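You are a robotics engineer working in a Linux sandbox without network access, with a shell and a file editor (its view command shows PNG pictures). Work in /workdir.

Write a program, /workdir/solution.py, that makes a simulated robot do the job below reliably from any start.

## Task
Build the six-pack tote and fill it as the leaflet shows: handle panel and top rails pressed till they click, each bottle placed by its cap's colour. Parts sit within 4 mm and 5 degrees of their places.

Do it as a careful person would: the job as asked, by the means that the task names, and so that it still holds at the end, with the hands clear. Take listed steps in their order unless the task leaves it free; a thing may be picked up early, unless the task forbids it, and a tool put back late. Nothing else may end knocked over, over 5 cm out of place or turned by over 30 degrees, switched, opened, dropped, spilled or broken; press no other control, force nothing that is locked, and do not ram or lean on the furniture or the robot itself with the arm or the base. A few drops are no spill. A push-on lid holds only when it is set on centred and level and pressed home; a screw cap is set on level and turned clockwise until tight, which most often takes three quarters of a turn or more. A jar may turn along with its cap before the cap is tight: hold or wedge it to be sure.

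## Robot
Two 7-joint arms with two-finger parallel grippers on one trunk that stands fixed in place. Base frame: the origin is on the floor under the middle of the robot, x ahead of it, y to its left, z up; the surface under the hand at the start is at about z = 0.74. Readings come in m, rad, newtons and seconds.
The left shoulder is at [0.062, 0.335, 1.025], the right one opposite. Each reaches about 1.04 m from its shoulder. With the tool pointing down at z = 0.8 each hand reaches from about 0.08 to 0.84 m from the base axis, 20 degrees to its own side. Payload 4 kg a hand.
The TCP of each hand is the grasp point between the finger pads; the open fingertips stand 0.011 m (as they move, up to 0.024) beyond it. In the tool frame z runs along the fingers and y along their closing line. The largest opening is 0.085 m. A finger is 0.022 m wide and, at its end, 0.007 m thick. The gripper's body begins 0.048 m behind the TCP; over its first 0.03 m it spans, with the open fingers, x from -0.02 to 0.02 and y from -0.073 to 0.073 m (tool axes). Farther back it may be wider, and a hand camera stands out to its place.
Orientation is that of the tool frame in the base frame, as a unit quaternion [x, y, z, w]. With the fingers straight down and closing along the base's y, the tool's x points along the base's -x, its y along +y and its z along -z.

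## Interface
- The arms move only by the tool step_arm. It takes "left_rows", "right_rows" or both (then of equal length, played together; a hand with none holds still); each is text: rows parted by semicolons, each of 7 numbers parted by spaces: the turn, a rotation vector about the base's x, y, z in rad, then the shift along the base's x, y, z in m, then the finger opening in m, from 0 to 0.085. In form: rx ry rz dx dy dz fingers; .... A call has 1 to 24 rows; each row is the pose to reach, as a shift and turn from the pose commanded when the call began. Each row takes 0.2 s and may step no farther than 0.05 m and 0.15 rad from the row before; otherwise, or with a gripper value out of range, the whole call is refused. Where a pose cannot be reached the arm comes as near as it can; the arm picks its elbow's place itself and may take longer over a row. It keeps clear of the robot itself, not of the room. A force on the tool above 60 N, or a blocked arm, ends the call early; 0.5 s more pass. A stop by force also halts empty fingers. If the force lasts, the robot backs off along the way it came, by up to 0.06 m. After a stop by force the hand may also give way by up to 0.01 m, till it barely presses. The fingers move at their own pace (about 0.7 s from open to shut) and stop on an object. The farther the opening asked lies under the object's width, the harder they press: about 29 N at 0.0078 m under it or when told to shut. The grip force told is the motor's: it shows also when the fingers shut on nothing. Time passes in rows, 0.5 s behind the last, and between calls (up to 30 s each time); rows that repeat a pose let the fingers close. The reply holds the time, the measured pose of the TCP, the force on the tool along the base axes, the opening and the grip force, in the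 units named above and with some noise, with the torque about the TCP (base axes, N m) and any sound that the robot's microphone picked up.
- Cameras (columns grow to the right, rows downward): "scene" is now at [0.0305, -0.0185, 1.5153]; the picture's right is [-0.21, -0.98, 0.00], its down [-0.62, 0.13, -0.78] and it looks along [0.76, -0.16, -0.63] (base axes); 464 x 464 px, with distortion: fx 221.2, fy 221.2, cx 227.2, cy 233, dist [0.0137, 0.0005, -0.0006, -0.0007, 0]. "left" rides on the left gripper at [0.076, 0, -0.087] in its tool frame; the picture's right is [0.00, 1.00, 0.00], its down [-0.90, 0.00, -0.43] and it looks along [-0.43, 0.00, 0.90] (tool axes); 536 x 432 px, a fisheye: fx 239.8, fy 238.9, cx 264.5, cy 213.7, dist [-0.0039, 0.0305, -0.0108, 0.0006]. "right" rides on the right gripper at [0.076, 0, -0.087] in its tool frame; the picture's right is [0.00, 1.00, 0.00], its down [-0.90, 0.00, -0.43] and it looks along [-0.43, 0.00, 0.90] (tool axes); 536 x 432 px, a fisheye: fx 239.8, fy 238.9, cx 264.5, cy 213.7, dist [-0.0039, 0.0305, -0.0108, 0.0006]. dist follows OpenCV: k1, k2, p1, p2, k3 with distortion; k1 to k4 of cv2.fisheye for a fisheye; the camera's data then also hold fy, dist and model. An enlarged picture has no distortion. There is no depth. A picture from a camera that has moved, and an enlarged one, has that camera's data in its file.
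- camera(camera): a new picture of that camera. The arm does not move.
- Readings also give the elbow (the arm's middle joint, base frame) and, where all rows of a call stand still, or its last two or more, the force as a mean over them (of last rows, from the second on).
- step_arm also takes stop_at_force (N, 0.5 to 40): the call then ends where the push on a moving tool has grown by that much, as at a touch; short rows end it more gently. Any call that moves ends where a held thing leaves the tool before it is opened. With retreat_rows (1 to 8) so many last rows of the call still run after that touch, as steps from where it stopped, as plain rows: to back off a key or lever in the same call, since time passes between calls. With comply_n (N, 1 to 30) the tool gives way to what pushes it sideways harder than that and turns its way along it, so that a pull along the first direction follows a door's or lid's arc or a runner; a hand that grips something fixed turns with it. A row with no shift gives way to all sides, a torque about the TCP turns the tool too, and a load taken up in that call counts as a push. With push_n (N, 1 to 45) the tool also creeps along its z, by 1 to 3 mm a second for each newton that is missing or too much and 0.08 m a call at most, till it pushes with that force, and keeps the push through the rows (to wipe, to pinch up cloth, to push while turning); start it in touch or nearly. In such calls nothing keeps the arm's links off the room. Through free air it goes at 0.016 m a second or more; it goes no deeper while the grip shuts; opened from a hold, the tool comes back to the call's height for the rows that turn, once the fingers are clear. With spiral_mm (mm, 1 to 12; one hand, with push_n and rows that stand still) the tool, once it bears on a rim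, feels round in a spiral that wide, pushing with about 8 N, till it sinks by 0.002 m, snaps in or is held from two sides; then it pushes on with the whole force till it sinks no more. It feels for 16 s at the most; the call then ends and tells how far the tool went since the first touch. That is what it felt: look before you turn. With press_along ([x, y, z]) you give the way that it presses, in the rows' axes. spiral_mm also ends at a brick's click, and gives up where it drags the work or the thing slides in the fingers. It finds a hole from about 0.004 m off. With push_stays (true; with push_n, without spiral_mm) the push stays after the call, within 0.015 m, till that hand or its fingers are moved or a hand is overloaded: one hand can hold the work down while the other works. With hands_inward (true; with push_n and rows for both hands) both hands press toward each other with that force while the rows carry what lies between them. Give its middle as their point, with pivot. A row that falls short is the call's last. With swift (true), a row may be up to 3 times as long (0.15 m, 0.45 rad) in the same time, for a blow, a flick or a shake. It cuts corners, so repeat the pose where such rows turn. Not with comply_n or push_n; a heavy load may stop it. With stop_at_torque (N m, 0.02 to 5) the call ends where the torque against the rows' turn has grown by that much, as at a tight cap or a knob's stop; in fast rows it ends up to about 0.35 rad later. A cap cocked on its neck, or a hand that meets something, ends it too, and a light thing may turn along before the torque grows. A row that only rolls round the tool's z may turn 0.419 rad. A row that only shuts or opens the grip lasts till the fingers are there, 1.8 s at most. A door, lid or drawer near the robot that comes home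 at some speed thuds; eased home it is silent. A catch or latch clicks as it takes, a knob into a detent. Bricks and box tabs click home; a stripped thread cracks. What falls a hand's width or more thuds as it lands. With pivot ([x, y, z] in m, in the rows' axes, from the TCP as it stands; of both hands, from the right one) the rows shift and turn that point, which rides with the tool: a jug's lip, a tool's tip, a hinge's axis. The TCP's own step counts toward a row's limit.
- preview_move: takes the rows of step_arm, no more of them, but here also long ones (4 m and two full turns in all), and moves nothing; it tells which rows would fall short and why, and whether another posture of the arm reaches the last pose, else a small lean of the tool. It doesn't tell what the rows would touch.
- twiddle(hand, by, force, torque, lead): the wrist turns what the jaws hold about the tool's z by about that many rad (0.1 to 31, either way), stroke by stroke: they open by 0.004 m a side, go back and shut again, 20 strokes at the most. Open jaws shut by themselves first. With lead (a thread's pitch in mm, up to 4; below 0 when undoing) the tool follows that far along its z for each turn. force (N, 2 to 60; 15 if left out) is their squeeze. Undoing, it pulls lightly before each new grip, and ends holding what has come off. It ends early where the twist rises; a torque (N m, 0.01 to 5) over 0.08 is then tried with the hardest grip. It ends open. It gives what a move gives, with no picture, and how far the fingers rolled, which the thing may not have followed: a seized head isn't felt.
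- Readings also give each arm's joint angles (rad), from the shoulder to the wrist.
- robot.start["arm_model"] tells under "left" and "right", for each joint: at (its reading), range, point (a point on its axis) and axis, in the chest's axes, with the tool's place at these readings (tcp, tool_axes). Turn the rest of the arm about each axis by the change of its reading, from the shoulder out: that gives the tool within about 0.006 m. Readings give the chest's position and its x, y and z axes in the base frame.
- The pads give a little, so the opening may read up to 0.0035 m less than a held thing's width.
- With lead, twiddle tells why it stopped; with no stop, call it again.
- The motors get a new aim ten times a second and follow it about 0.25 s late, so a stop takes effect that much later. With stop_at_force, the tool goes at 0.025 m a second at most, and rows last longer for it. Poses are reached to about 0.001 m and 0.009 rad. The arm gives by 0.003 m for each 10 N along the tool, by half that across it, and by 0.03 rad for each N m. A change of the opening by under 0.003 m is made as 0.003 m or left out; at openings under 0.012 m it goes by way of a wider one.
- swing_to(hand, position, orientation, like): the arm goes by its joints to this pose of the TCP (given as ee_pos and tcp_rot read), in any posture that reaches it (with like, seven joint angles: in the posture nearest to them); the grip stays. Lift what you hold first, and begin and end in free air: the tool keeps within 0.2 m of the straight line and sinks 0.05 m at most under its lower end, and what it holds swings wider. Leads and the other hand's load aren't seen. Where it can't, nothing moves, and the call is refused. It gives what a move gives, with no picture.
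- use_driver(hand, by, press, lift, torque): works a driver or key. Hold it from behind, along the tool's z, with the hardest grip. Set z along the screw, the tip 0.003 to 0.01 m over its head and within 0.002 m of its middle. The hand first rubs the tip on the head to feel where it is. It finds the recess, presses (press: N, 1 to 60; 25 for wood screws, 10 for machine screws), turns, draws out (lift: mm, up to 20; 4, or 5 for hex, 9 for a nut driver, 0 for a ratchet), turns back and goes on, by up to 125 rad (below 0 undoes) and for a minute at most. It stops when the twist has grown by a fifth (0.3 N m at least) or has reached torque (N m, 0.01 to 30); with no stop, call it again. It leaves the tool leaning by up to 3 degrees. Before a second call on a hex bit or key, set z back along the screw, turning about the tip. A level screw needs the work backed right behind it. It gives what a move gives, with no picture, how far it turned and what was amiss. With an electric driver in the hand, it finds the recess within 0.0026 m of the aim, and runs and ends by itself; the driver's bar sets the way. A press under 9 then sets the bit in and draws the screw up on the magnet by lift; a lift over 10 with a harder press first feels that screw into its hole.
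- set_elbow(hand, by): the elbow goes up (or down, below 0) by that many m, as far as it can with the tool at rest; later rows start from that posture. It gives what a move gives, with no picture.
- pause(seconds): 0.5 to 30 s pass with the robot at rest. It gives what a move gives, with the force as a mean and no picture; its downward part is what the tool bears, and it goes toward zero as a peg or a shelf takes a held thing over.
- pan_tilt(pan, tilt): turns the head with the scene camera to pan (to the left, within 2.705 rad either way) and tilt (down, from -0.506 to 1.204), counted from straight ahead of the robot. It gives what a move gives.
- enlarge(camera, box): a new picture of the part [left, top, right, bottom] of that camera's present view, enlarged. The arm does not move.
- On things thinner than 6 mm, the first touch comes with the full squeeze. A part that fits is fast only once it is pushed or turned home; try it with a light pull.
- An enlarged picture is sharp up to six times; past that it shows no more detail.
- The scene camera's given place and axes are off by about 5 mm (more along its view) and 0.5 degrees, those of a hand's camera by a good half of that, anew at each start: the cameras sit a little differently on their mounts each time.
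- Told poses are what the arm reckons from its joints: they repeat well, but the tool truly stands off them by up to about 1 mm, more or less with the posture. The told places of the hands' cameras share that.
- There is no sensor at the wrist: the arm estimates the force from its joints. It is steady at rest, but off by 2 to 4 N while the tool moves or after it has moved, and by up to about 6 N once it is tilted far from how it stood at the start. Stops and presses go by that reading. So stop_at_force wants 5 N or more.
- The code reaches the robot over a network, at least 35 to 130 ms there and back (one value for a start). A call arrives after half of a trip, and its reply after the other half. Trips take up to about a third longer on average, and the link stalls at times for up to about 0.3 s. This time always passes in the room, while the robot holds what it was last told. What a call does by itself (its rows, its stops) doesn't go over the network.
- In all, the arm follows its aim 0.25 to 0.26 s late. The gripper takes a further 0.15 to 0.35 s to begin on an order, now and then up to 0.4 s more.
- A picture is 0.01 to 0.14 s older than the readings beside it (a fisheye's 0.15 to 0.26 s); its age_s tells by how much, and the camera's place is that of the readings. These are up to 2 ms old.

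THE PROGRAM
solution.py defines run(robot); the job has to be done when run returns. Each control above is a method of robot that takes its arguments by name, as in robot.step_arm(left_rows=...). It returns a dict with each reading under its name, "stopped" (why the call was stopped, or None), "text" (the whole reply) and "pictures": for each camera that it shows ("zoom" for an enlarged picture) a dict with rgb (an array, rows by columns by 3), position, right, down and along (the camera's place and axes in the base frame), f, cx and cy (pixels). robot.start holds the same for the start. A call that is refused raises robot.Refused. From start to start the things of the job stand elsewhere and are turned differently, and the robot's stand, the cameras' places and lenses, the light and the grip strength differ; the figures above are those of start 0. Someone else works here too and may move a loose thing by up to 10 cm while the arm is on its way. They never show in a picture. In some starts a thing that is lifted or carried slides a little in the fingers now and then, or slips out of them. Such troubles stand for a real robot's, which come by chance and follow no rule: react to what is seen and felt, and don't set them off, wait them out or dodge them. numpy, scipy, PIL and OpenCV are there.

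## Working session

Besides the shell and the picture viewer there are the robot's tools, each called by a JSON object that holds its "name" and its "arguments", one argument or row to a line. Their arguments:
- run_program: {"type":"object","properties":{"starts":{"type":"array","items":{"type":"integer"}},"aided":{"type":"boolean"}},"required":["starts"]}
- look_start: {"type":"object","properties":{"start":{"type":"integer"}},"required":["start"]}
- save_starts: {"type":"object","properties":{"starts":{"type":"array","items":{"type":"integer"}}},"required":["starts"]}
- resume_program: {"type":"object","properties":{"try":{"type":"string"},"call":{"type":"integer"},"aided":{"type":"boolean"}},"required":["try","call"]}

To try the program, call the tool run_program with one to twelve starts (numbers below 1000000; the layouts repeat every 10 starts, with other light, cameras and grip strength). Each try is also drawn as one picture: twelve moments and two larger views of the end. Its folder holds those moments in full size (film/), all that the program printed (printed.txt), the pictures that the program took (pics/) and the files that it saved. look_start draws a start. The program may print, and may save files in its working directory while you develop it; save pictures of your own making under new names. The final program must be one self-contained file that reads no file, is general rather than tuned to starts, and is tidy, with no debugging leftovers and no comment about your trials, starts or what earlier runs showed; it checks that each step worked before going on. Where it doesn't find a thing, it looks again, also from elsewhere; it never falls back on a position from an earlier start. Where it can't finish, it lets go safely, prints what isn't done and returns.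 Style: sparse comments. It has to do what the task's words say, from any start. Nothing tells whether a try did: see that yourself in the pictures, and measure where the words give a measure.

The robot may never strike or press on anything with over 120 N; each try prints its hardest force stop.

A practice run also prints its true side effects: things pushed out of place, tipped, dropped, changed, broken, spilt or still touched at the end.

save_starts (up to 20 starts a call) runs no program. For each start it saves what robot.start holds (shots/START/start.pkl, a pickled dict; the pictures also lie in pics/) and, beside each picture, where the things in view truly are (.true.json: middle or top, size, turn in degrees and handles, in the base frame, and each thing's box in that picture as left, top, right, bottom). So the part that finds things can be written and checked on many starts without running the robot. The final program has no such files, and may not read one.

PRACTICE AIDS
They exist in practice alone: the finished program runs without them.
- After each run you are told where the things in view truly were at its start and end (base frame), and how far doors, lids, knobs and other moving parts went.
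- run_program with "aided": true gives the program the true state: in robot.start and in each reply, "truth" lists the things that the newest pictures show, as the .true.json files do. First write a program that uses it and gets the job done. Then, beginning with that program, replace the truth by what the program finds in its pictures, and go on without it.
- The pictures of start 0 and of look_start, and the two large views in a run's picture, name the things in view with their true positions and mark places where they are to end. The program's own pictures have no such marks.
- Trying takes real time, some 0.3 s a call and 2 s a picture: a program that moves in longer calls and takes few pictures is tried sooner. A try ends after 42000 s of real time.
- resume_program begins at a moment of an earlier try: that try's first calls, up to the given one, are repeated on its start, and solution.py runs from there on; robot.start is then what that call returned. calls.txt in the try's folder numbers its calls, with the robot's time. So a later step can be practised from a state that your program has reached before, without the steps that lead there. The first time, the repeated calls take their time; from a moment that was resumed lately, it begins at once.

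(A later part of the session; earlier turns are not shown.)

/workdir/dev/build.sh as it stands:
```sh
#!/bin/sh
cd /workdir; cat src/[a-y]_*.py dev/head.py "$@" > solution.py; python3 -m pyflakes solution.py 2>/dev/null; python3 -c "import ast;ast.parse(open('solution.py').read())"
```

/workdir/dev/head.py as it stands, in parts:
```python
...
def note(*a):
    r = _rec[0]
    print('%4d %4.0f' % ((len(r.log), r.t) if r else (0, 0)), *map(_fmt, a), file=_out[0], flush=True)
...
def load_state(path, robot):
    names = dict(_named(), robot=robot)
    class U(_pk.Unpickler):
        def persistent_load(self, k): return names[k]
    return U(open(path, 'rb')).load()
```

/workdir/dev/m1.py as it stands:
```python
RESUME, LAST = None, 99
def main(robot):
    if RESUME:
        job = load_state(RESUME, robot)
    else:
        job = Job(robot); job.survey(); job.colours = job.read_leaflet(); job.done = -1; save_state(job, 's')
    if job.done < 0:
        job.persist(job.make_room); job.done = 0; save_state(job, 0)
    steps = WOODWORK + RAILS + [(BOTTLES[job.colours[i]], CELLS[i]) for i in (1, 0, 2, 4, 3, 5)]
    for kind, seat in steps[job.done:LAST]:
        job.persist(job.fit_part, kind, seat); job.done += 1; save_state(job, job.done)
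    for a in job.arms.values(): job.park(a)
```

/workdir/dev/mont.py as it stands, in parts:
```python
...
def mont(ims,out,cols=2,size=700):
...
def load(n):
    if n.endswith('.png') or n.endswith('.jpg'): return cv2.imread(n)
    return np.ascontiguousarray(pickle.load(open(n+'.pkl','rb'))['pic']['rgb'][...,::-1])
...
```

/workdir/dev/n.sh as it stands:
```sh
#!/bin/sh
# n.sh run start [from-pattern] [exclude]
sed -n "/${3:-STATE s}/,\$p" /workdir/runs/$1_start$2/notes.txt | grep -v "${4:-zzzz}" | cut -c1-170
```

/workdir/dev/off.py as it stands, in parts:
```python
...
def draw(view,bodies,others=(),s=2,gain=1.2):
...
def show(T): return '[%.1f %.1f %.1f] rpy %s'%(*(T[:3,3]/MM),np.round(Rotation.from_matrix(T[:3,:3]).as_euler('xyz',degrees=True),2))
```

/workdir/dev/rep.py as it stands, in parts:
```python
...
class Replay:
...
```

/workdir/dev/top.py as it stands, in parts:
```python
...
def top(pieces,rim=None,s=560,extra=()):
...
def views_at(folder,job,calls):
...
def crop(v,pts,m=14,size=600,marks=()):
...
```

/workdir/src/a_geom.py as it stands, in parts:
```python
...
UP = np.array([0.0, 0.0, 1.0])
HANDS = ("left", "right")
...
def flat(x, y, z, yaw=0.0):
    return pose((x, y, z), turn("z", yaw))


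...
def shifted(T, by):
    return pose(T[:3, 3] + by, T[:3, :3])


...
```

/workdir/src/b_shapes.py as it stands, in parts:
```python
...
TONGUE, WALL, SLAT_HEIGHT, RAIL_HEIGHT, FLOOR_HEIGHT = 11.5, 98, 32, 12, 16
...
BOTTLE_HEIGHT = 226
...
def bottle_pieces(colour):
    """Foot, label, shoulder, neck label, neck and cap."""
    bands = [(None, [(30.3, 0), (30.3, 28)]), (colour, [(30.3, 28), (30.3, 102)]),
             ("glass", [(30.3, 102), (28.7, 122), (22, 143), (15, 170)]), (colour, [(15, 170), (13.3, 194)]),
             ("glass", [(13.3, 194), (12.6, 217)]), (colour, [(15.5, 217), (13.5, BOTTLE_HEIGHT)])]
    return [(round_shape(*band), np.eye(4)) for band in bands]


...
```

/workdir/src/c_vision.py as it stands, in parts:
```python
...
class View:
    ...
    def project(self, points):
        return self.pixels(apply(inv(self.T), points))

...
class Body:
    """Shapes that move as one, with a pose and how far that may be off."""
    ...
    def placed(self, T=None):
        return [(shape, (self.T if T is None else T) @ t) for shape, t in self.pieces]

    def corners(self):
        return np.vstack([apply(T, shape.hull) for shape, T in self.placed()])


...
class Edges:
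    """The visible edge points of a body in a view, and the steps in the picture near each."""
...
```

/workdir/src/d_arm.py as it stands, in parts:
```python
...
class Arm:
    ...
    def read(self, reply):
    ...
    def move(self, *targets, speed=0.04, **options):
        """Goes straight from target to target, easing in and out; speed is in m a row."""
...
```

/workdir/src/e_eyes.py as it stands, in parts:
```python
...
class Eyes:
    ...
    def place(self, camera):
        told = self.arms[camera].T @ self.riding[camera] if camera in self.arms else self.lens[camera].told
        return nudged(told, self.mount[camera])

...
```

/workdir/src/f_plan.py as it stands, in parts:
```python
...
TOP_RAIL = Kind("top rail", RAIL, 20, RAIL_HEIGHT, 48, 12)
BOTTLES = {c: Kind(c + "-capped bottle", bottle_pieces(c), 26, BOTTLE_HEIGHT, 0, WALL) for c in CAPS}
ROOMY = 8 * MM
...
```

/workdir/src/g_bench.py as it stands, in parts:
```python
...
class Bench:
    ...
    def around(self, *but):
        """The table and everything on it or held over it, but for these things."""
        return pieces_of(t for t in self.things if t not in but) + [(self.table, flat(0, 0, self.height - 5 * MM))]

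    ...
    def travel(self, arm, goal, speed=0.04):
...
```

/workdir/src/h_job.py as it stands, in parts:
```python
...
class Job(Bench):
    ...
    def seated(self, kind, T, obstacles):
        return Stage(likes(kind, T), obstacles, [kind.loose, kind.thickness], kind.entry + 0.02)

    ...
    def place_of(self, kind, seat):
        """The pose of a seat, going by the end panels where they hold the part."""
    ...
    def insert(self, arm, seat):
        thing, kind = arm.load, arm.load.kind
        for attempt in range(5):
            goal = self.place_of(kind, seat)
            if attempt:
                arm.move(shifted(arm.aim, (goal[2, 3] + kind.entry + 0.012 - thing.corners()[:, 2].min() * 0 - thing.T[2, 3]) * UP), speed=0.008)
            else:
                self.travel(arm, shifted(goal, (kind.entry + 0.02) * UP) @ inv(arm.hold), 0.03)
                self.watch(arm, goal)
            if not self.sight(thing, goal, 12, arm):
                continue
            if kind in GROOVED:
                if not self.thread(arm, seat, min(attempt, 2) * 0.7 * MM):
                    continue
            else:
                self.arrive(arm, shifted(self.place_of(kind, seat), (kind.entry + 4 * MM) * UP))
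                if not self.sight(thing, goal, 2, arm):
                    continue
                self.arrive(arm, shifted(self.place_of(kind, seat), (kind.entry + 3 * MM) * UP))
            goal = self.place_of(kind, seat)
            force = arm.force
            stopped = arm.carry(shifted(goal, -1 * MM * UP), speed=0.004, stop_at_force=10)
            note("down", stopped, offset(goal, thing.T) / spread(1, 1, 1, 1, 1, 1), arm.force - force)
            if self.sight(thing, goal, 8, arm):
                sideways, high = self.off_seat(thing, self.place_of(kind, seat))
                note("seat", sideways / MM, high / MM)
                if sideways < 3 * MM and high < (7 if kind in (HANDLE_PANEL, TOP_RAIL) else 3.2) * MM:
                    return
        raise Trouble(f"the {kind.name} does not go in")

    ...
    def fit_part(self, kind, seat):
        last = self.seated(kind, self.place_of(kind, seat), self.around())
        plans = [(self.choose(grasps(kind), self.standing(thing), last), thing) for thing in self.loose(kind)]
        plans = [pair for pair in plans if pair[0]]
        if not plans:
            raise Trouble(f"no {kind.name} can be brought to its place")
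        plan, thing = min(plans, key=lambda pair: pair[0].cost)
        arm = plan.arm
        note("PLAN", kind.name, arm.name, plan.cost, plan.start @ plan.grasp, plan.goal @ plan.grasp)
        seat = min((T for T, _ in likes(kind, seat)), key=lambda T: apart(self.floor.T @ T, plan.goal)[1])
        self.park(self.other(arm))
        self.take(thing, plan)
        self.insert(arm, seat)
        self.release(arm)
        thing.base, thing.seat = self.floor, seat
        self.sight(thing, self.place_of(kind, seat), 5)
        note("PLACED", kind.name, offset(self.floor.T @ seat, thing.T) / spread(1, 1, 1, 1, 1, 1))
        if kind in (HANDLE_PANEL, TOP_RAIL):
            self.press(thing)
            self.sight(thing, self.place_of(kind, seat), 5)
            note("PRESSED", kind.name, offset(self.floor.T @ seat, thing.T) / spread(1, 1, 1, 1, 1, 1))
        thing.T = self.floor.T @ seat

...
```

```bash
cd /workdir; python3 - <<'E'
import re
p='src/h_job.py'; s=open(p).read()
s=s.replace("last = self.seated(kind, self.place_of(kind, seat), self.around())","last = self.seated(kind, self.floor.T @ seat, self.around())")
s=s.replace("""            if attempt:
                arm.move(shifted(arm.aim, (goal[2, 3] + kind.entry + 0.012 - thing.corners()[:, 2].min() * 0 - thing.T[2, 3]) * UP), speed=0.008)
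            else:
                self.travel(arm, shifted(goal, (kind.entry + 0.02) * UP) @ inv(arm.hold), 0.03)
""","""            if attempt:
                arm.move(shifted(arm.aim, (goal[2, 3] + kind.entry + 0.012 - thing.T[2, 3]) * UP), speed=0.008)
            else:
                aside = 0.012 * thing.round * np.sign(seat[0, 3]) * self.floor.T[:3, 0]
                self.travel(arm, shifted(goal, aside + (kind.entry + 0.02) * UP) @ inv(arm.hold), 0.03)
""")
open(p,'w').write(s)
p='src/f_plan.py'; s=open(p).read()
s=s.replace("26, BOTTLE_HEIGHT, 0, WALL)","26, BOTTLE_HEIGHT, 0, WALL + RAIL_HEIGHT)")
open(p,'w').write(s)
p='dev/m1.py'; s=open(p).read()
s=s.replace("RESUME, LAST = None, 99","RESUME, LAST = ['017_start1/state_7', '017_start7/state_7'], 99")
s=s.replace("        job = load_state(RESUME, robot)\n","""        jobs = [load_state('/workdir/runs/%s.pkl' % r, robot) for r in RESUME]
        job = min(jobs, key=lambda j: sum(np.abs(j.arms[h].q - robot.start[h + '_joint angles']).sum() for h in HANDS))
""")
open(p,'w').write(s)
E
tail -3 runs/017_start1/notes.txt; sed -n 430,436p runs/017_start1/calls.txt | cut -c1-150; grep STATE runs/017_start*/notes.txt | tail -3; python3 -c "
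import pickle
d=pickle.load(open('runs/017_start1/log.pkl','rb'));print(len(d['log']),d['log'][-1][0],list(d['log'][-1][2].keys()))"; dev/build.sh dev/m1.py
```

```text
 433  655 AGAIN no name slat can be brought to its place
 433  655 AGAIN no name slat can be brought to its place
 433  655 TROUBLE no name slat can be brought to its place
430 654.8 s step_arm
431 654.9 s enlarge
432 655.0 s camera
433 655.2 s camera
runs/017_start7/notes.txt: 357  538 STATE 5
runs/017_start7/notes.txt: 400  598 STATE 6
runs/017_start7/notes.txt: 443  668 STATE 7
433 camera ['stopped', 'text', 'taken', 'pictures']
```

```bash
cd /workdir; python3 - <<'E'
p='dev/m1.py'; s=open(p).read()
s=s.replace("        job = min(jobs, key=lambda j: sum(np.abs(j.arms[h].q - robot.start[h + '_joint angles']).sum() for h in HANDS))\n",
"""        def off(j):
            if 'left_ee_pos' in robot.start: return sum(np.abs(j.arms[h].T[:3, 3] - robot.start[h + '_ee_pos']).sum() for h in HANDS)
            return min(np.linalg.norm(j.eyes.place(h)[:3, 3] - p['position']) for h in j.eyes.lens for p in robot.start['pictures'].values())
        job = min(jobs, key=off); note('resumed', [off(j) for j in jobs])
""")
open(p,'w').write(s)
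E
dev/build.sh dev/m1.py
```

```text
(no output)
```

{"name": "resume_program", "arguments": {
  "try": "017_start1",
  "call": 433
}}

```text
start 1: the program ran to its end; ended at 1329 s after 446 calls; force stops 0; side effects: none; picture: runs/018_start1/film.png
truly, at the start (base frame, m): tote floor middle [0.719, -0.164, 0.748], turned -85.0 degrees; end panel middle [0.69, 0.112, 0.806], turned -78.0 degrees; cross divider middle [0.705, 0.038, 0.787], turned 12.0 degrees; end panel middle [0.682, 0.149, 0.806], turned -78.0 degrees; cross divider middle [0.697, 0.075, 0.787], turned 12.0 degrees; plain slat middle [0.622, -0.354, 0.762], turned 20.0 degrees; plain slat middle [0.634, -0.386, 0.762], turned 20.0 degrees; name slat middle [0.646, -0.418, 0.762], turned 20.0 degrees; name slat middle [0.657, -0.45, 0.762], turned 20.0 degrees; plain slat middle [0.669, -0.482, 0.762], turned 20.0 degrees; plain slat middle [0.681, -0.514, 0.762], turned 20.0 degrees; yellow-capped bottle middle [0.569, 0.32, 0.853], turned -101.0 degrees; red-capped bottle middle [0.689, 0.312, 0.853], turned -66.0 degrees; blue-capped bottle middle [0.895, 0.358, 0.853], turned 170.0 degrees; yellow-capped bottle middle [0.664, -0.604, 0.853], turned 84.0 degrees; red-capped bottle middle [0.862, -0.667, 0.853], turned 110.0 degrees
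truly, at the end (base frame, m): tote floor middle [0.624, -0.15, 0.748], turned -84.0 degrees; end panel middle [0.613, -0.043, 0.804], turned 95.0 degrees; cross divider middle [0.628, -0.185, 0.785], turned 6.0 degrees; end panel middle [0.635, -0.258, 0.804], turned -84.0 degrees; cross divider middle [0.621, -0.116, 0.785], turned 6.0 degrees; plain slat middle [0.553, -0.157, 0.772], turned 96.0 degrees; name slat middle [0.694, -0.144, 0.804], turned 96.0 degrees; name slat middle [0.553, -0.157, 0.804], turned 96.0 degrees; plain slat middle [0.694, -0.144, 0.835], turned 96.0 degrees; plain slat middle [0.553, -0.157, 0.835], turned 96.0 degrees; yellow-capped bottle middle [0.569, 0.32, 0.853], turned -101.0 degrees; red-capped bottle middle [0.66, -0.146, 0.869], turned -121.0 degrees; blue-capped bottle middle [0.895, 0.358, 0.853], turned 170.0 degrees; yellow-capped bottle middle [0.653, -0.078, 0.869], turned 149.0 degrees; red-capped bottle middle [0.862, -0.667, 0.853], turned 110.0 degrees; blue-capped bottle middle [0.575, -0.603, 0.853], turned 175.0 degrees
Trouble('the blue-capped bottle is not to be seen')
```

```bash
cd /workdir; dev/n.sh 018 1 "resumed" "  end\|arrive"
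```

```text
   0    0 resumed [np.float64(0.0018000000000000654), np.float64(0.201)]
   0    0 PLAN name slat right 1.46 [645.8 -419.3 783.5|179.93 -7.03 20.20] [696.2 -144.2 826.6|-179.97 -7.06 95.89]
  10  676 approach name slat 0.93 0.99 [-0.19  0.1   0.36  0.52 -0.01  0.06]
  13  681 took 5.90 28.60 [-0.18  0.36 -0.26 -0.03 -0.26 -0.02]
  17  690 watch 25.39 [658.2 75.1 961.0|180.00 -65.00 -80.00]
  21  696 sight 0.87 1472 0.93 179 [-1.31  0.67 -0.03 -0.01  0.01  0.  ] [-0.24  0.2   0.97  0.82  0.01  0.36]
  28  704 sight 0.88 1781 0.87 189 [-0.21  0.29 -0.04 -0.02  0.    0.04] [-0.32 -0.1  -0.41  0.35 -0.16 -0.02]
  32  716 thread None [-1.48  0.56 -5.2   0.04 -0.05  0.47]
  35  716 sight 0.90 1508 0.95 153 [ 0.2  -0.68  0.03  0.02  0.   -0.07] [ 0.89 -0.09 -0.04  0.06  0.23 -0.  ]
  37  722 down None [ 0.64  1.3   0.55  0.1  -0.01 -0.02] [ 3.7 -0.5  3.7]
  40  722 sight 0.88 1472 0.92 65 [ 0.03 -0.23 -0.03 -0.   -0.01 -0.06] [-0.   -0.07 -0.72 -0.02 -0.15  0.18]
  40  722 seat 1.77 -0.17
  45  726 sight 0.90 1496 0.93 94 [-0.03  0.46  0.03  0.   -0.03  0.02] [ 0.   -0.78 -0.37  0.3   0.02 -0.1 ]
  45  726 PLACED name slat [ 0.41 -0.06 -0.69  0.37 -0.08 -0.01]
  45  726 STATE 8
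  45  726 PLAN name slat right 1.22 [657.5 -451.3 782.8|179.91 -0.03 20.16] [553.6 -158.3 825.4|-180.00 -0.05 95.83]
  52  740 approach name slat 0.93 0.99 [-0.61  0.53  0.13  0.51  0.    0.2 ]
  55  745 took 5.90 29.00 [ 0.27  0.39  0.14 -0.11  0.07 -0.15]
  60  754 watch 27.56 [525.9 9.7 938.0|180.00 -65.00 -80.00]
  64  761 sight 0.87 1460 0.88 179 [ 0.2   0.3  -0.03 -0.    0.04  0.04] [ 0.15  0.27  0.87  0.6  -0.13  0.45]
  71  769 sight 0.85 1626 0.91 200 [-0.03 -0.04  0.03 -0.01  0.03 -0.01] [ 0.14 -0.    0.35  0.37  0.1  -0.  ]
  77  784 thread None [-1.68  0.55 -4.57 -0.02  0.21 -0.28]
  80  784 sight 0.86 1402 0.95 174 [ 0.33 -0.19 -0.04  0.01  0.    0.02] [-0.18 -0.15 -0.67  0.21 -0.05  0.08]
  82  791 down None [ 0.04  0.59 -0.61  0.27  0.24  0.1 ] [2.3 1.2 1. ]
  85  791 sight 0.86 1077 0.96 141 [-0.12 -0.36 -0.02 -0.   -0.02 -0.07] [-0.   -0.04  0.55  0.19  0.01  0.06]
  85  791 seat 1.57 0.48
  90  795 sight 0.87 1281 0.91 216 [ 0.08  0.2  -0.06 -0.    0.01  0.02] [-0.   -0.2  -0.03  0.89 -0.02 -0.01]
  90  795 PLACED name slat [-0.46 -0.13 -0.06  1.55  0.21  0.21]
  90  795 STATE 9
  90  795 PLAN plain slat right 1.07 [632.2 -497.3 784.5|179.92 -40.04 20.34] [699.5 -183.7 858.6|-179.90 -40.04 95.76]
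  98  812 approach plain slat 0.91 0.95 [-1.05  1.31 -0.4   0.48 -0.04  0.21]
 101  817 took 5.90 28.70 [-0.13  0.3  -0.25 -0.24  0.03  0.14]
 105  825 watch 29.87 [622.5 -27.2 1018.1|180.00 -35.00 -40.00]
 110  832 sight 0.86 1493 1.00 177 [-0.81  0.3  -0.01  0.01 -0.03  0.03] [ 0.85 -0.09  0.62  0.7  -0.4  -0.07]
 117  840 sight 0.85 1785 0.97 206 [-0.16  0.03 -0.02 -0.01 -0.01  0.03] [ 0.17 -0.19  0.14  0.18 -0.01 -0.04]
 123  855 thread None [ 1.58 -0.01 -4.12  0.12 -0.    0.06]
 126  855 sight 0.84 1589 0.99 189 [ 0.12 -0.    0.02 -0.   -0.   -0.03] [ 0.09 -0.01 -0.26  0.28  0.05  0.02]
 128  862 down None [ 0.08  0.97 -0.67  0.06  0.   -0.01] [ 2.1 -0.9  2.9]
 131  862 sight 0.86 1557 0.93 128 [-0.01 -0.3   0.05 -0.   -0.04 -0.05] [-0.    0.02 -0.25 -0.08  0.01 -0.  ]
 131  862 seat 1.11 -0.98
 136  866 sight 0.86 1628 0.95 166 [ 0.1  -0.1   0.05  0.01 -0.02  0.  ] [-0.   -0.61  0.11 -0.03 -0.03 -0.03]
 136  866 PLACED plain slat [-0.78 -0.32 -0.97 -0.15 -0.06 -0.06]
 136  866 STATE 10
 136  866 PLAN plain slat right 1.24 [682.7 -516.2 782.7|179.99 -0.01 20.51] [553.2 -158.5 857.4|179.98 -0.05 95.81]
 143  880 approach plain slat 0.89 0.96 [-0.77  0.62  0.08  0.56 -0.01  0.07]
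 146  885 took 5.90 28.60 [ 0.14  0.61  0.32  0.   -0.1  -0.04]
 151  894 watch 25.50 [440.3 -95.2 967.7|180.00 -65.00 0.00]
 156  904 sight 0.87 1069 1.00 229 [ 0.35  0.19  0.08  0.01  0.07 -0.  ] [1.73 0.31 0.79 1.16 0.11 0.26]
 161  908 sight 0.86 1282 1.00 238 [ 0.06 -0.17  0.02  0.02  0.05 -0.02] [ 0.13 -0.02 -0.09  0.35 -0.13 -0.  ]
 167  923 thread None [-1.   -0.63 -5.69  0.19  0.07  0.07]
 170  923 sight 0.86 1104 1.00 206 [ 0.12  0.13  0.01  0.01  0.04 -0.02] [-0.17  0.15  0.15  0.07 -0.07 -0.03]
 172  930 down None [-0.34  1.38  0.59  0.3   0.01  0.06] [ 4.1 -0.7  2.9]
 175  930 sight 0.87 890 1.00 81 [ 0.24 -0.08  0.03 -0.03  0.03 -0.  ] [-0.58 -0.1   0.19 -0.01  0.09 -0.09]
 175  930 seat 1.42 0.88
 180  934 sight 0.86 1044 1.00 123 [-0.11 -0.22 -0.    0.02  0.03 -0.03] [ 0.   -0.41 -1.66  0.2  -0.15 -0.05]
 180  934 PLACED plain slat [-1.65 -0.25 -0.97  0.68 -0.14 -0.02]
 180  934 STATE 11
 180  934 PLAN top rail right 1.27 [791.6 -203.6 768.0|180.00 -14.00 47.72] [596.3 -265.8 881.5|-179.93 -13.80 5.72]
 189  955 approach top rail 0.71 0.71 [-0.42 -0.18 -0.2   0.    0.01  0.44]
 192  960 took 18.00 29.90 [-0.74  0.12 -0.38  0.08 -0.11  0.01]
 196  969 watch 20.23 [446.4 -205.8 930.6|180.00 -65.00 -20.00]
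 201  978 sight 0.83 1587 0.64 138 [-1.99  1.13  0.04 -0.02 -0.03  0.04] [ 0.02 -0.09  0.49 -0.05  0.22  0.11]
 207  984 sight 0.81 1456 0.69 156 [-0.64 -0.05  0.05 -0.01 -0.02 -0.07] [-0.43  0.   -0.28 -0.04  0.17 -0.15]
 209  988 STOP in row 6 (right hand): the force on the tool changed by as much as 
 209  988 down stopped [-0.21  0.1   9.36  0.27  0.1  -0.11] [-0.4 -0.5 -1.1]
 212  988 sight 0.81 1578 0.69 125 [ 0.33 -0.08  0.09 -0.02  0.    0.08] [-0.1   0.06 -0.17  0.01 -0.21  0.01]
 212  988 seat 1.21 9.53
 216  990 sight 0.82 1576 0.66 134 [ 0.01  0.11  0.06 -0.01  0.    0.  ] [ 0.08 -0.04 -0.04 -0.01  0.1   0.05]
 223  997 sight 0.81 1467 0.66 156 [-0.39 -0.16  0.06 -0.   -0.   -0.06] [-0.04  0.07  0.24 -0.02  0.19 -0.03]
 225 1001 down None [ 0.63 -0.84 -0.53 -0.03 -0.41  0.02] [ 2.5 -1.1 -0.2]
 228 1001 sight 0.82 1592 0.66 125 [ 0.47 -0.04  0.03 -0.02 -0.    0.04] [ 0.22  0.    0.13 -0.02  0.03  0.04]
 228 1001 seat 1.06 0.17
 233 1005 sight 0.82 1633 0.67 164 [-0.12  0.11  0.08 -0.    0.   -0.  ] [ 0.05 -0.72  0.1  -0.25  0.38 -0.28]
 233 1005 PLACED top rail [ 0.13 -0.96 -0.56 -0.51 -0.12 -0.44]
 238 1024 STOP in row 14 (right hand): the force on the tool changed by as much as
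 238 1024 touch [ 0.51 -0.57 -0.09]
 239 1024 press [ 0.61 -0.57 -0.29] [ 0.  -1.   7.1] []
 240 1026 press [ 0.71 -0.57 -0.39] [-2.1 -1.3 13. ] []
 241 1027 TEXT heard: snap
 241 1027 press [ 0.51 -0.57 -1.39] [-5.2 -1.5 17.6] ['heard: snap']
 242 1028 press [ 0.71 -0.57 -1.39] [-7.3 -1.9 23.6] ['heard: snap']
 245 1030 sight 0.78 1565 0.70 195 [ 1.37 -0.9  -0.07  0.   -0.02 -0.01] [ 1.3  -1.13 -1.26 -0.25  0.18  0.55]
 245 1030 PRESSED top rail [ 0.09 -1.21 -1.74 -0.76  0.08  0.12]
 245 1030 STATE 12
 245 1030 PLAN top rail left 1.11 [537.9 103.3 766.1|180.00 0.00 -89.06] [588.9 -43.2 880.0|-180.00 0.14 5.76]
 250 1042 approach top rail 0.75 0.75 [-0.45  0.21 -0.04  0.    0.   -0.05]
 253 1047 took 18.00 29.60 [-0.28  0.    0.46 -0.17  0.   -0.24]
 257 1056 watch 28.59 [493.1 16.7 882.4|180.00 -78.00 -40.00]
 262 1064 sight 0.75 1696 0.69 140 [ 0.03  0.19 -0.12  0.01 -0.07  0.05] [-0.98 -0.47  0.88  0.05 -0.18  0.43]
 269 1072 sight 0.75 1578 0.60 176 [-0.04 -0.14 -0.17 -0.03 -0.07 -0.02] [-0.07 -0.2   0.12  0.24 -0.89  0.06]
 274 1081 STOP in row 6 (left hand): the force on the tool changed by as much as w
 274 1081 down stopped [ 0.8   0.1   0.91 -0.01  0.03 -0.19] [-1.1  0.5 -0.7]
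 277 1081 sight 0.75 1452 0.72 120 [ 0.44 -0.36  0.    0.02 -0.03  0.05] [-0.13 -0.09 -0.66  0.03 -0.53  0.16]
 277 1081 seat 1.72 1.13
 282 1086 sight 0.76 1607 0.72 189 [ 0.31 -0.16 -0.    0.02 -0.03 -0.06] [ 0.04 -0.87 -0.26  0.98  0.44 -0.21]
 282 1086 PLACED top rail [-0.3   0.92 -0.31  0.59 -0.24 -0.5 ]
 290 1108 STOP in row 14 (right hand): the force on the tool changed by as much as
 290 1108 touch [-0.79 -0.24 -0.13]
 291 1108 press [-0.39  0.16 -0.33] [-0.9 -0.4  6.4] []
 292 1110 press [-0.19  0.06 -0.53] [-2.4 -0.9 11.9] []
 293 1110 press [ 0.01  1.36 -0.53] [-4.  -1.4 17.2] []
 294 1112 TEXT heard: snap
 294 1112 press [-0.49  0.76 -1.33] [-4.5 -2.9 22.2] ['heard: snap']
 295 1113 press [-0.29  1.46 -1.33] [-6.  -3.1 27.6] ['heard: snap']
 298 1115 sight 0.78 1097 0.77 203 [-0.72  0.33  0.01  0.01 -0.02 -0.12] [ 0.15 -1.52 -1.7  -0.46  0.3  -0.15]
 298 1115 PRESSED top rail [ 0.36 -0.9  -2.04  0.12  0.08 -0.53]
 298 1115 STATE 13
 298 1115 PLAN red-capped bottle left 0.35 [691.8 313.1 954.8|-179.88 -39.89 30.61] [659.2 -148.0 969.7|-179.92 -40.05 -24.39]
 305 1128 approach red-capped bottle 0.69 0.69 [-3.04 -1.77  0.11  0.02 -0.01 -0.  ]
 308 1134 took 29.10 29.80 [-0.61 -0.79  0.22  0.23 -0.3  -0.09]
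 312 1144 watch 27.92 [687.8 -259.4 939.1|180.00 -50.00 100.00]
 316 1151 sight 0.81 1197 0.71 148 [ 0.98  0.47  0.01  0.   -0.02  0.06] [ 0.85 -0.99  0.02  0.4  -0.52 -0.  ]
 323 1160 sight 0.79 1440 0.64 113 [-0.03  0.05 -0.04 -0.   -0.04  0.  ] [-0.06 -0.06  1.39  0.12 -0.18 -0.  ]
 329 1174 down None [ 0.31  0.94  2.71  0.28 -0.22 -0.01] [-0.2 -0.4  8.3]
 332 1174 sight 0.72 1592 0.52 103 [-0.34  0.16 -0.03  0.   -0.02  0.05] [ 0.05  0.44 -0.16 -0.06  0.51  0.  ]
 332 1174 seat 1.81 2.76
 337 1180 sight 0.74 1660 0.57 134 [ 0.24 -0.06  0.04 -0.   -0.01 -0.  ] [ 0.27  0.16  0.06 -0.04 -0.1  -0.  ]
 337 1180 PLACED red-capped bottle [-1.08  1.33  2.58  0.16  0.2  -0.05]
 337 1180 STATE 14
 337 1180 PLAN yellow-capped bottle right 0.08 [667.3 -606.9 937.1|179.96 -35.02 0.71] [652.7 -77.6 952.7|179.85 -35.10 65.86]
 344 1196 approach yellow-capped bottle 0.70 0.70 [-5.04  2.4   0.23 -0.01  0.01 -0.  ]
 347 1202 took 30.70 30.10 [ 0.11 -0.01  0.26 -0.04  0.15 -0.03]
 351 1213 watch 27.93 [612.7 24.7 939.2|180.00 -50.00 -60.00]
 356 1222 sight 0.80 1264 0.65 162 [-0.55  0.19  0.01 -0.01 -0.01 -0.09] [ 0.39  0.71  2.    0.1  -0.72  0.  ]
 363 1230 sight 0.80 1255 0.62 128 [-0.27 -0.33 -0.08  0.   -0.    0.04] [ 0.44  0.13  2.01  0.02 -0.12  0.  ]
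 369 1244 down None [ 0.14 -0.    5.    0.21 -0.01  0.04] [0.  0.3 8.5]
 372 1244 sight 0.76 1390 0.51 115 [ 0.14  0.18  0.03 -0.02 -0.04  0.  ] [-0.16 -0.65 -2.87 -0.56 -0.34  0.  ]
 372 1244 seat 2.65 2.35
 377 1250 sight 0.75 1510 0.47 118 [ 0.06  0.21  0.05 -0.01 -0.02  0.02] [ 0.25  0.28 -0.35  0.2  -0.1  -0.  ]
 377 1250 PLACED yellow-capped bottle [ 0.94 -2.27  1.69 -0.08 -0.45  0.03]
 377 1250 STATE 15
 377 1250 PLAN blue-capped bottle right 0.10 [577.8 -605.7 936.9|-179.99 -35.03 -59.32] [665.8 -216.6 952.8|-179.76 -35.12 -54.39]
 385 1268 approach blue-capped bottle 0.39 0.39 [ 0.  0.  0.  0. -0.  0.]
 391 1272 located blue-capped bottle 0.42 [578.6 -607.1 739.9|-0.05 -0.01 0.68]
 391 1272 AGAIN the blue-capped bottle is not to be seen
 391 1272 PLAN blue-capped bottle right 0.10 [577.8 -605.7 936.9|-179.99 -35.03 -59.32] [665.8 -216.6 952.8|-179.76 -35.12 -54.39]
 396 1278 approach blue-capped bottle 0.39 0.39 [ 0.  0.  0.  0.  0. -0.]
 402 1282 located blue-capped bottle 0.41 [578.6 -607.1 739.9|-0.05 -0.01 0.68]
 402 1282 AGAIN the blue-capped bottle is not to be seen
 402 1282 PLAN blue-capped bottle right 0.10 [577.8 -605.7 936.9|-179.99 -35.03 -59.32] [665.8 -216.6 952.8|-179.76 -35.12 -54.39]
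 407 1288 approach blue-capped bottle 0.35 0.35 [ 0.  0.  0. -0.  0.  0.]
 413 1292 located blue-capped bottle 0.42 [579.1 -607.3 739.8|-0.06 -0.01 0.68]
 413 1292 AGAIN the blue-capped bottle is not to be seen
 413 1292 PLAN blue-capped bottle right 0.10 [577.8 -605.7 936.9|-179.99 -35.03 -59.32] [665.8 -216.6 952.8|-179.76 -35.12 -54.39]
 418 1298 approach blue-capped bottle 0.36 0.36 [ 0.  0.  0. -0.  0. -0.]
 424 1303 located blue-capped bottle 0.43 [578.7 -607.1 739.9|-0.04 -0.01 0.68]
 424 1303 AGAIN the blue-capped bottle is not to be seen
 424 1303 PLAN blue-capped bottle right 0.10 [577.8 -605.7 936.9|-179.99 -35.03 -59.32] [665.8 -216.6 952.8|-179.76 -35.12 -54.39]
 429 1310 approach blue-capped bottle 0.43 0.43 [-3.79  2.64  0.08 -0.02  0.01 -0.  ]
 435 1315 located blue-capped bottle 0.45 [576.2 -604.5 740.0|-0.06 0.01 0.68]
 435 1315 AGAIN the blue-capped bottle was not where it had been
 435 1315 PLAN blue-capped bottle right 0.10 [576.2 -604.3 937.0|179.96 -35.05 -59.29] [665.8 -216.6 952.8|-179.76 -35.12 -54.39]
 440 1322 approach blue-capped bottle 0.41 0.41 [-2.26  1.4   0.07 -0.02  0.01  0.  ]
 446 1328 located blue-capped bottle 0.42 [576.1 -604.4 740.1|-0.09 0.02 0.68]
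 446 1328 AGAIN the blue-capped bottle is not to be seen
 446 1328 TROUBLE the blue-capped bottle is not to be seen
```

View /workdir/runs/018_start1/film.png

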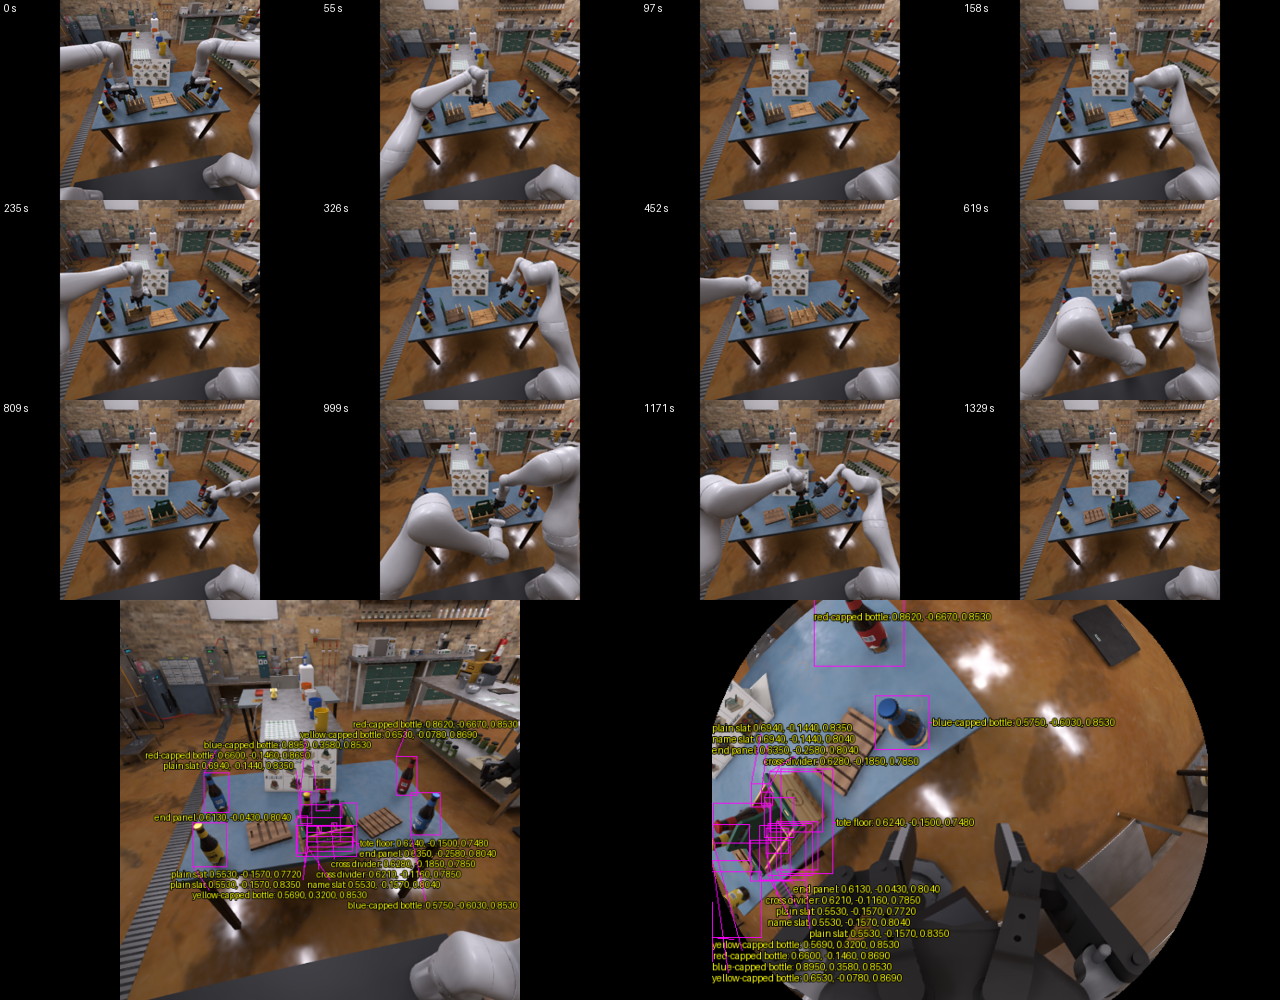

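```bash
cd /workdir; cat dev/rep.py; ls runs/018_start1/pics | head -5; ls runs/018_start1/pics | wc -l; python3 - <<'E'
import pickle
d=pickle.load(open('/workdir/runs/018_start1/log.pkl','rb'))
print([(i+1,n,kw['camera']) for i,(n,kw,r) in enumerate(d['log']) if r['pictures'] and n in('camera','enlarge') and (185<i<210 or 248<i<263 or 300<i<392)])
E
```

```text
# replay harness: exec(open('dev/rep.py').read()); robot=Replay('runs/..'); then call job code
exec(open('/workdir/dev/off.py').read())
exec(open('/workdir/dev/head.py').read())
import os
class Done(BaseException): pass
class Replay:
    class Refused(Exception): pass
    def __init__(self,folder,upto=1e9):
        d=pickle.load(open(folder+'/log.pkl','rb')); self.start,self.all=d['start'],d['log']; self.log=[]; self.t=0; self.upto=upto
        self.files=[f for f in sorted(glob.glob(folder+'/pics/*.png'),key=lambda f:int(os.path.basename(f).split('_')[0])) if not os.path.basename(f).startswith('000')]
        k=0; self.file_of={}
        for i,(n,kw,r) in enumerate(self.all):
            for c in r['pictures']:
                self.file_of[i,c]=self.files[k] if k<len(self.files) else None; k+=1
        _rec[0]=self
    def pic(self,i):
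        c,p=list(self.all[i][2]['pictures'].items())[0]; return dict(p,rgb=cv2.imread(self.file_of[i,c])[...,::-1].copy())
    def __getattr__(self,name):
        def call(**kw):
            i=len(self.log)
            if i>=min(len(self.all),self.upto): raise Done()
            n,k,r=self.all[i]
            if n!=name: print('DIVERGED at',i,n,name); raise Done()
            self.log.append(n); self.t=r.get('t',self.t); r=dict(r); r['pictures']={c:self.pic(i) for c in r['pictures']}
            return r
        return call
FITS=[]
_fit=fit
def fit(views,bodies,others=(),*a,**k):
    pre=[b.T.copy() for b in bodies]; vpre=[v.T.copy() for v in views]; r=_fit(views,bodies,others,*a,**k)
    FITS.append(dict(call=len(_rec[0].log),views=views,bodies=[Body(b.pieces,b.T,b.doubt) for b in bodies],pre=pre,vpre=vpre,others=list(others),a=a,k=k,support=[(round(float(b.support),2),b.seen) for b in bodies])); del FITS[:-14]
    return r
def drawfit(f,s=2):
    return [draw(v,f['bodies'],f['others'],s,1/v.white.mean()) for v in f['views']]
479_right.json
479_right.png
488_right.json
488_right.png
489_zoom.json
336
[(188, 'camera', 'right'), (189, 'enlarge', 'scene'), (199, 'enlarge', 'scene'), (200, 'camera', 'left'), (201, 'camera', 'right'), (205, 'enlarge', 'scene'), (206, 'enlarge', 'left'), (207, 'camera', 'right'), (210, 'enlarge', 'scene'), (250, 'enlarge', 'scene'), (260, 'enlarge', 'scene'), (261, 'camera', 'left'), (262, 'camera', 'right'), (304, 'camera', 'left'), (305, 'enlarge', 'scene'), (314, 'enlarge', 'scene'), (315, 'camera', 'left'), (316, 'camera', 'right'), (321, 'enlarge', 'scene'), (322, 'camera', 'left'), (323, 'enlarge', 'right'), (330, 'enlarge', 'scene'), (331, 'camera', 'left'), (332, 'camera', 'right'), (335, 'enlarge', 'scene'), (336, 'camera', 'left'), (337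, 'camera', 'right'), (343, 'camera', 'right'), (344, 'enlarge', 'scene'), (354, 'enlarge', 'scene'), (355, 'camera', 'left'), (356, 'camera', 'right'), (361, 'enlarge', 'scene'), (362, 'enlarge', 'left'), (363, 'camera', 'right'), (370, 'enlarge', 'scene'), (371, 'camera', 'left'), (372, 'camera', 'right'), (375, 'enlarge', 'scene'), (376, 'camera', 'left'), (377, 'camera', 'right'), (384, 'camera', 'right'), (385, 'enlarge', 'scene'), (389, 'enlarge', 'scene'), (390, 'enlarge', 'scene'), (391, 'enlarge', 'scene')]
```

```bash
cd /workdir; cat > dev/b1.py <<'E'
exec(open('/workdir/dev/top.py').read())
F='runs/018_start1'; r=Replay(F); print(len(r.files),len(r.file_of),r.files[:3],r.files[-1])
job=load_state(F+'/state_15.pkl',r)
vs=views_at(F,job,[304,305,343,344,384,385,316,355])
bs=[]
for t in job.things:
    if t.round:
        T=t.origin[0] if t.seat is not None else t.T
        bs.append(Body(t.pieces,T)); print(t.name,show(T))
ims=[]
for v in vs[:6]:
    b=max(bs,key=lambda b:-np.linalg.norm(v.project(b.T[:3,3]+.12*UP)-v.centre))
    ims.append(draw(v,[b],s=2,gain=1/v.white.mean()))
ims+=[draw(v,[],s=2,gain=1/v.white.mean()) for v in vs[6:]]
mont(ims,'pics/a.png',4,500)
E
python3 dev/b1.py
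```

```text
168 167 ['runs/018_start1/pics/479_right.png', 'runs/018_start1/pics/488_right.png', 'runs/018_start1/pics/489_zoom.png'] runs/018_start1/pics/938_zoom.png
yellow-capped bottle [571.9 323.0 740.0] rpy [ 0.13 -0.02  0.68]
red-capped bottle [866.1 -671.0 740.1] rpy [-0.   -0.04  0.68]
blue-capped bottle [901.8 361.5 740.1] rpy [ 0.09 -0.01  0.68]
yellow-capped bottle [662.3 -604.7 740.3] rpy [-0.05 -0.01  0.68]
red-capped bottle [688.3 311.3 741.0] rpy [0.04 0.13 0.68]
blue-capped bottle [577.9 -605.8 739.9] rpy [-0.02 -0.02  0.68]
```

View /workdir/pics/a.png

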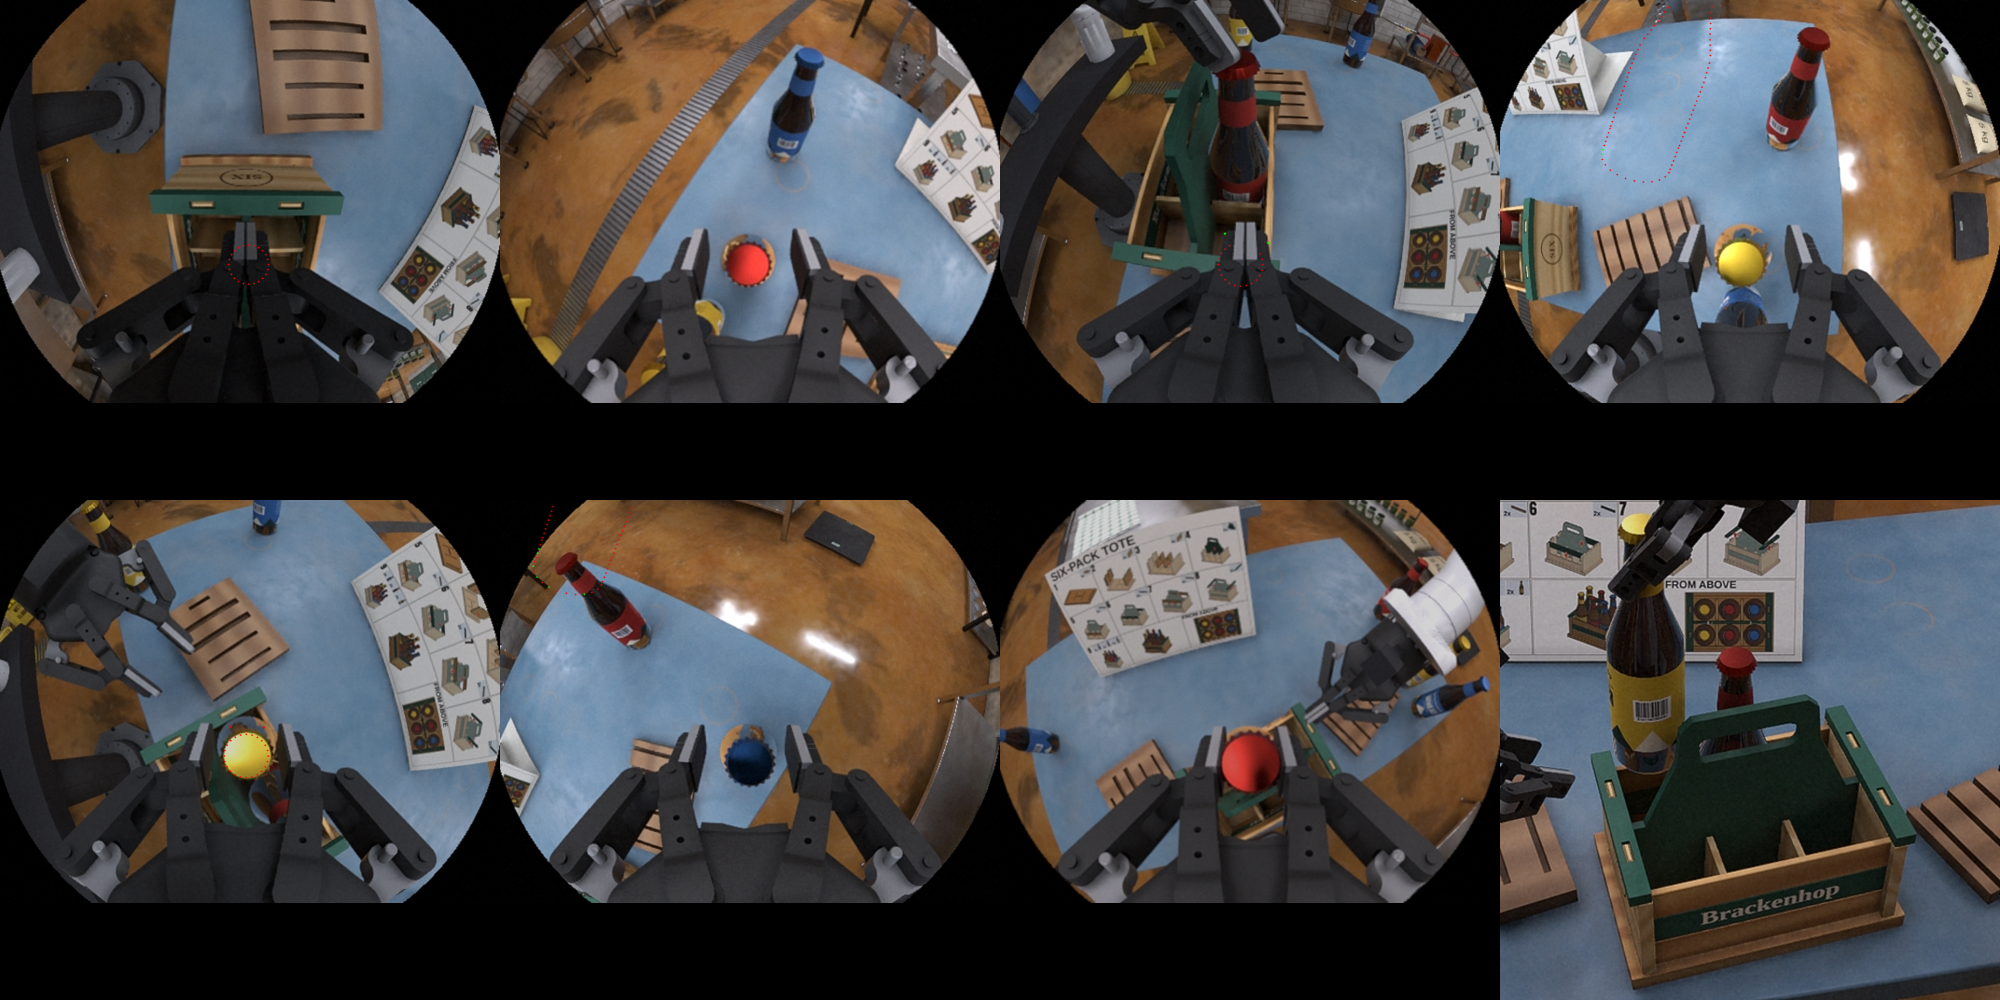

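```bash
cd /workdir; python3 - <<'E'
p='dev/rep.py'; s=open(p).read()
s=s.replace("        k=0; self.file_of={}\n","        k=max(len(self.files)-sum(len(r['pictures']) for _,_,r in self.all),0); self.file_of={}\n")
open(p,'w').write(s)
E
cat > dev/b1.py <<'E'
exec(open('/workdir/dev/top.py').read())
F='runs/018_start1'; r=Replay(F)
job=load_state(F+'/state_15.pkl',r)
vs=views_at(F,job,[305,344,385,391,304,343,384,376])
truth={'yellow':[(.569,.32),(.664,-.604)],'red':[(.689,.312),(.862,-.667)],'blue':[(.895,.358),(.575,-.603)]}
bs=[Body(bottle_pieces(c),flat(*p,.74)) for c in truth for p in truth[c]]
ims=[]
for v in vs:
    b=min(bs,key=lambda b:np.linalg.norm(v.project(b.T[:3,3]+.12*UP)-v.centre))
    if v is vs[-1]: b=[t for t in job.things if t.round and t.seat is not None][0]
    e=Edges(b,v,b.placed(),1.5,7)
    ims.append(crop(v,b.corners(),8,640,[e.points] if e.count else []))
mont(ims,'pics/a.png',4,500)
E
python3 dev/b1.py
```

```text
(no output)
```

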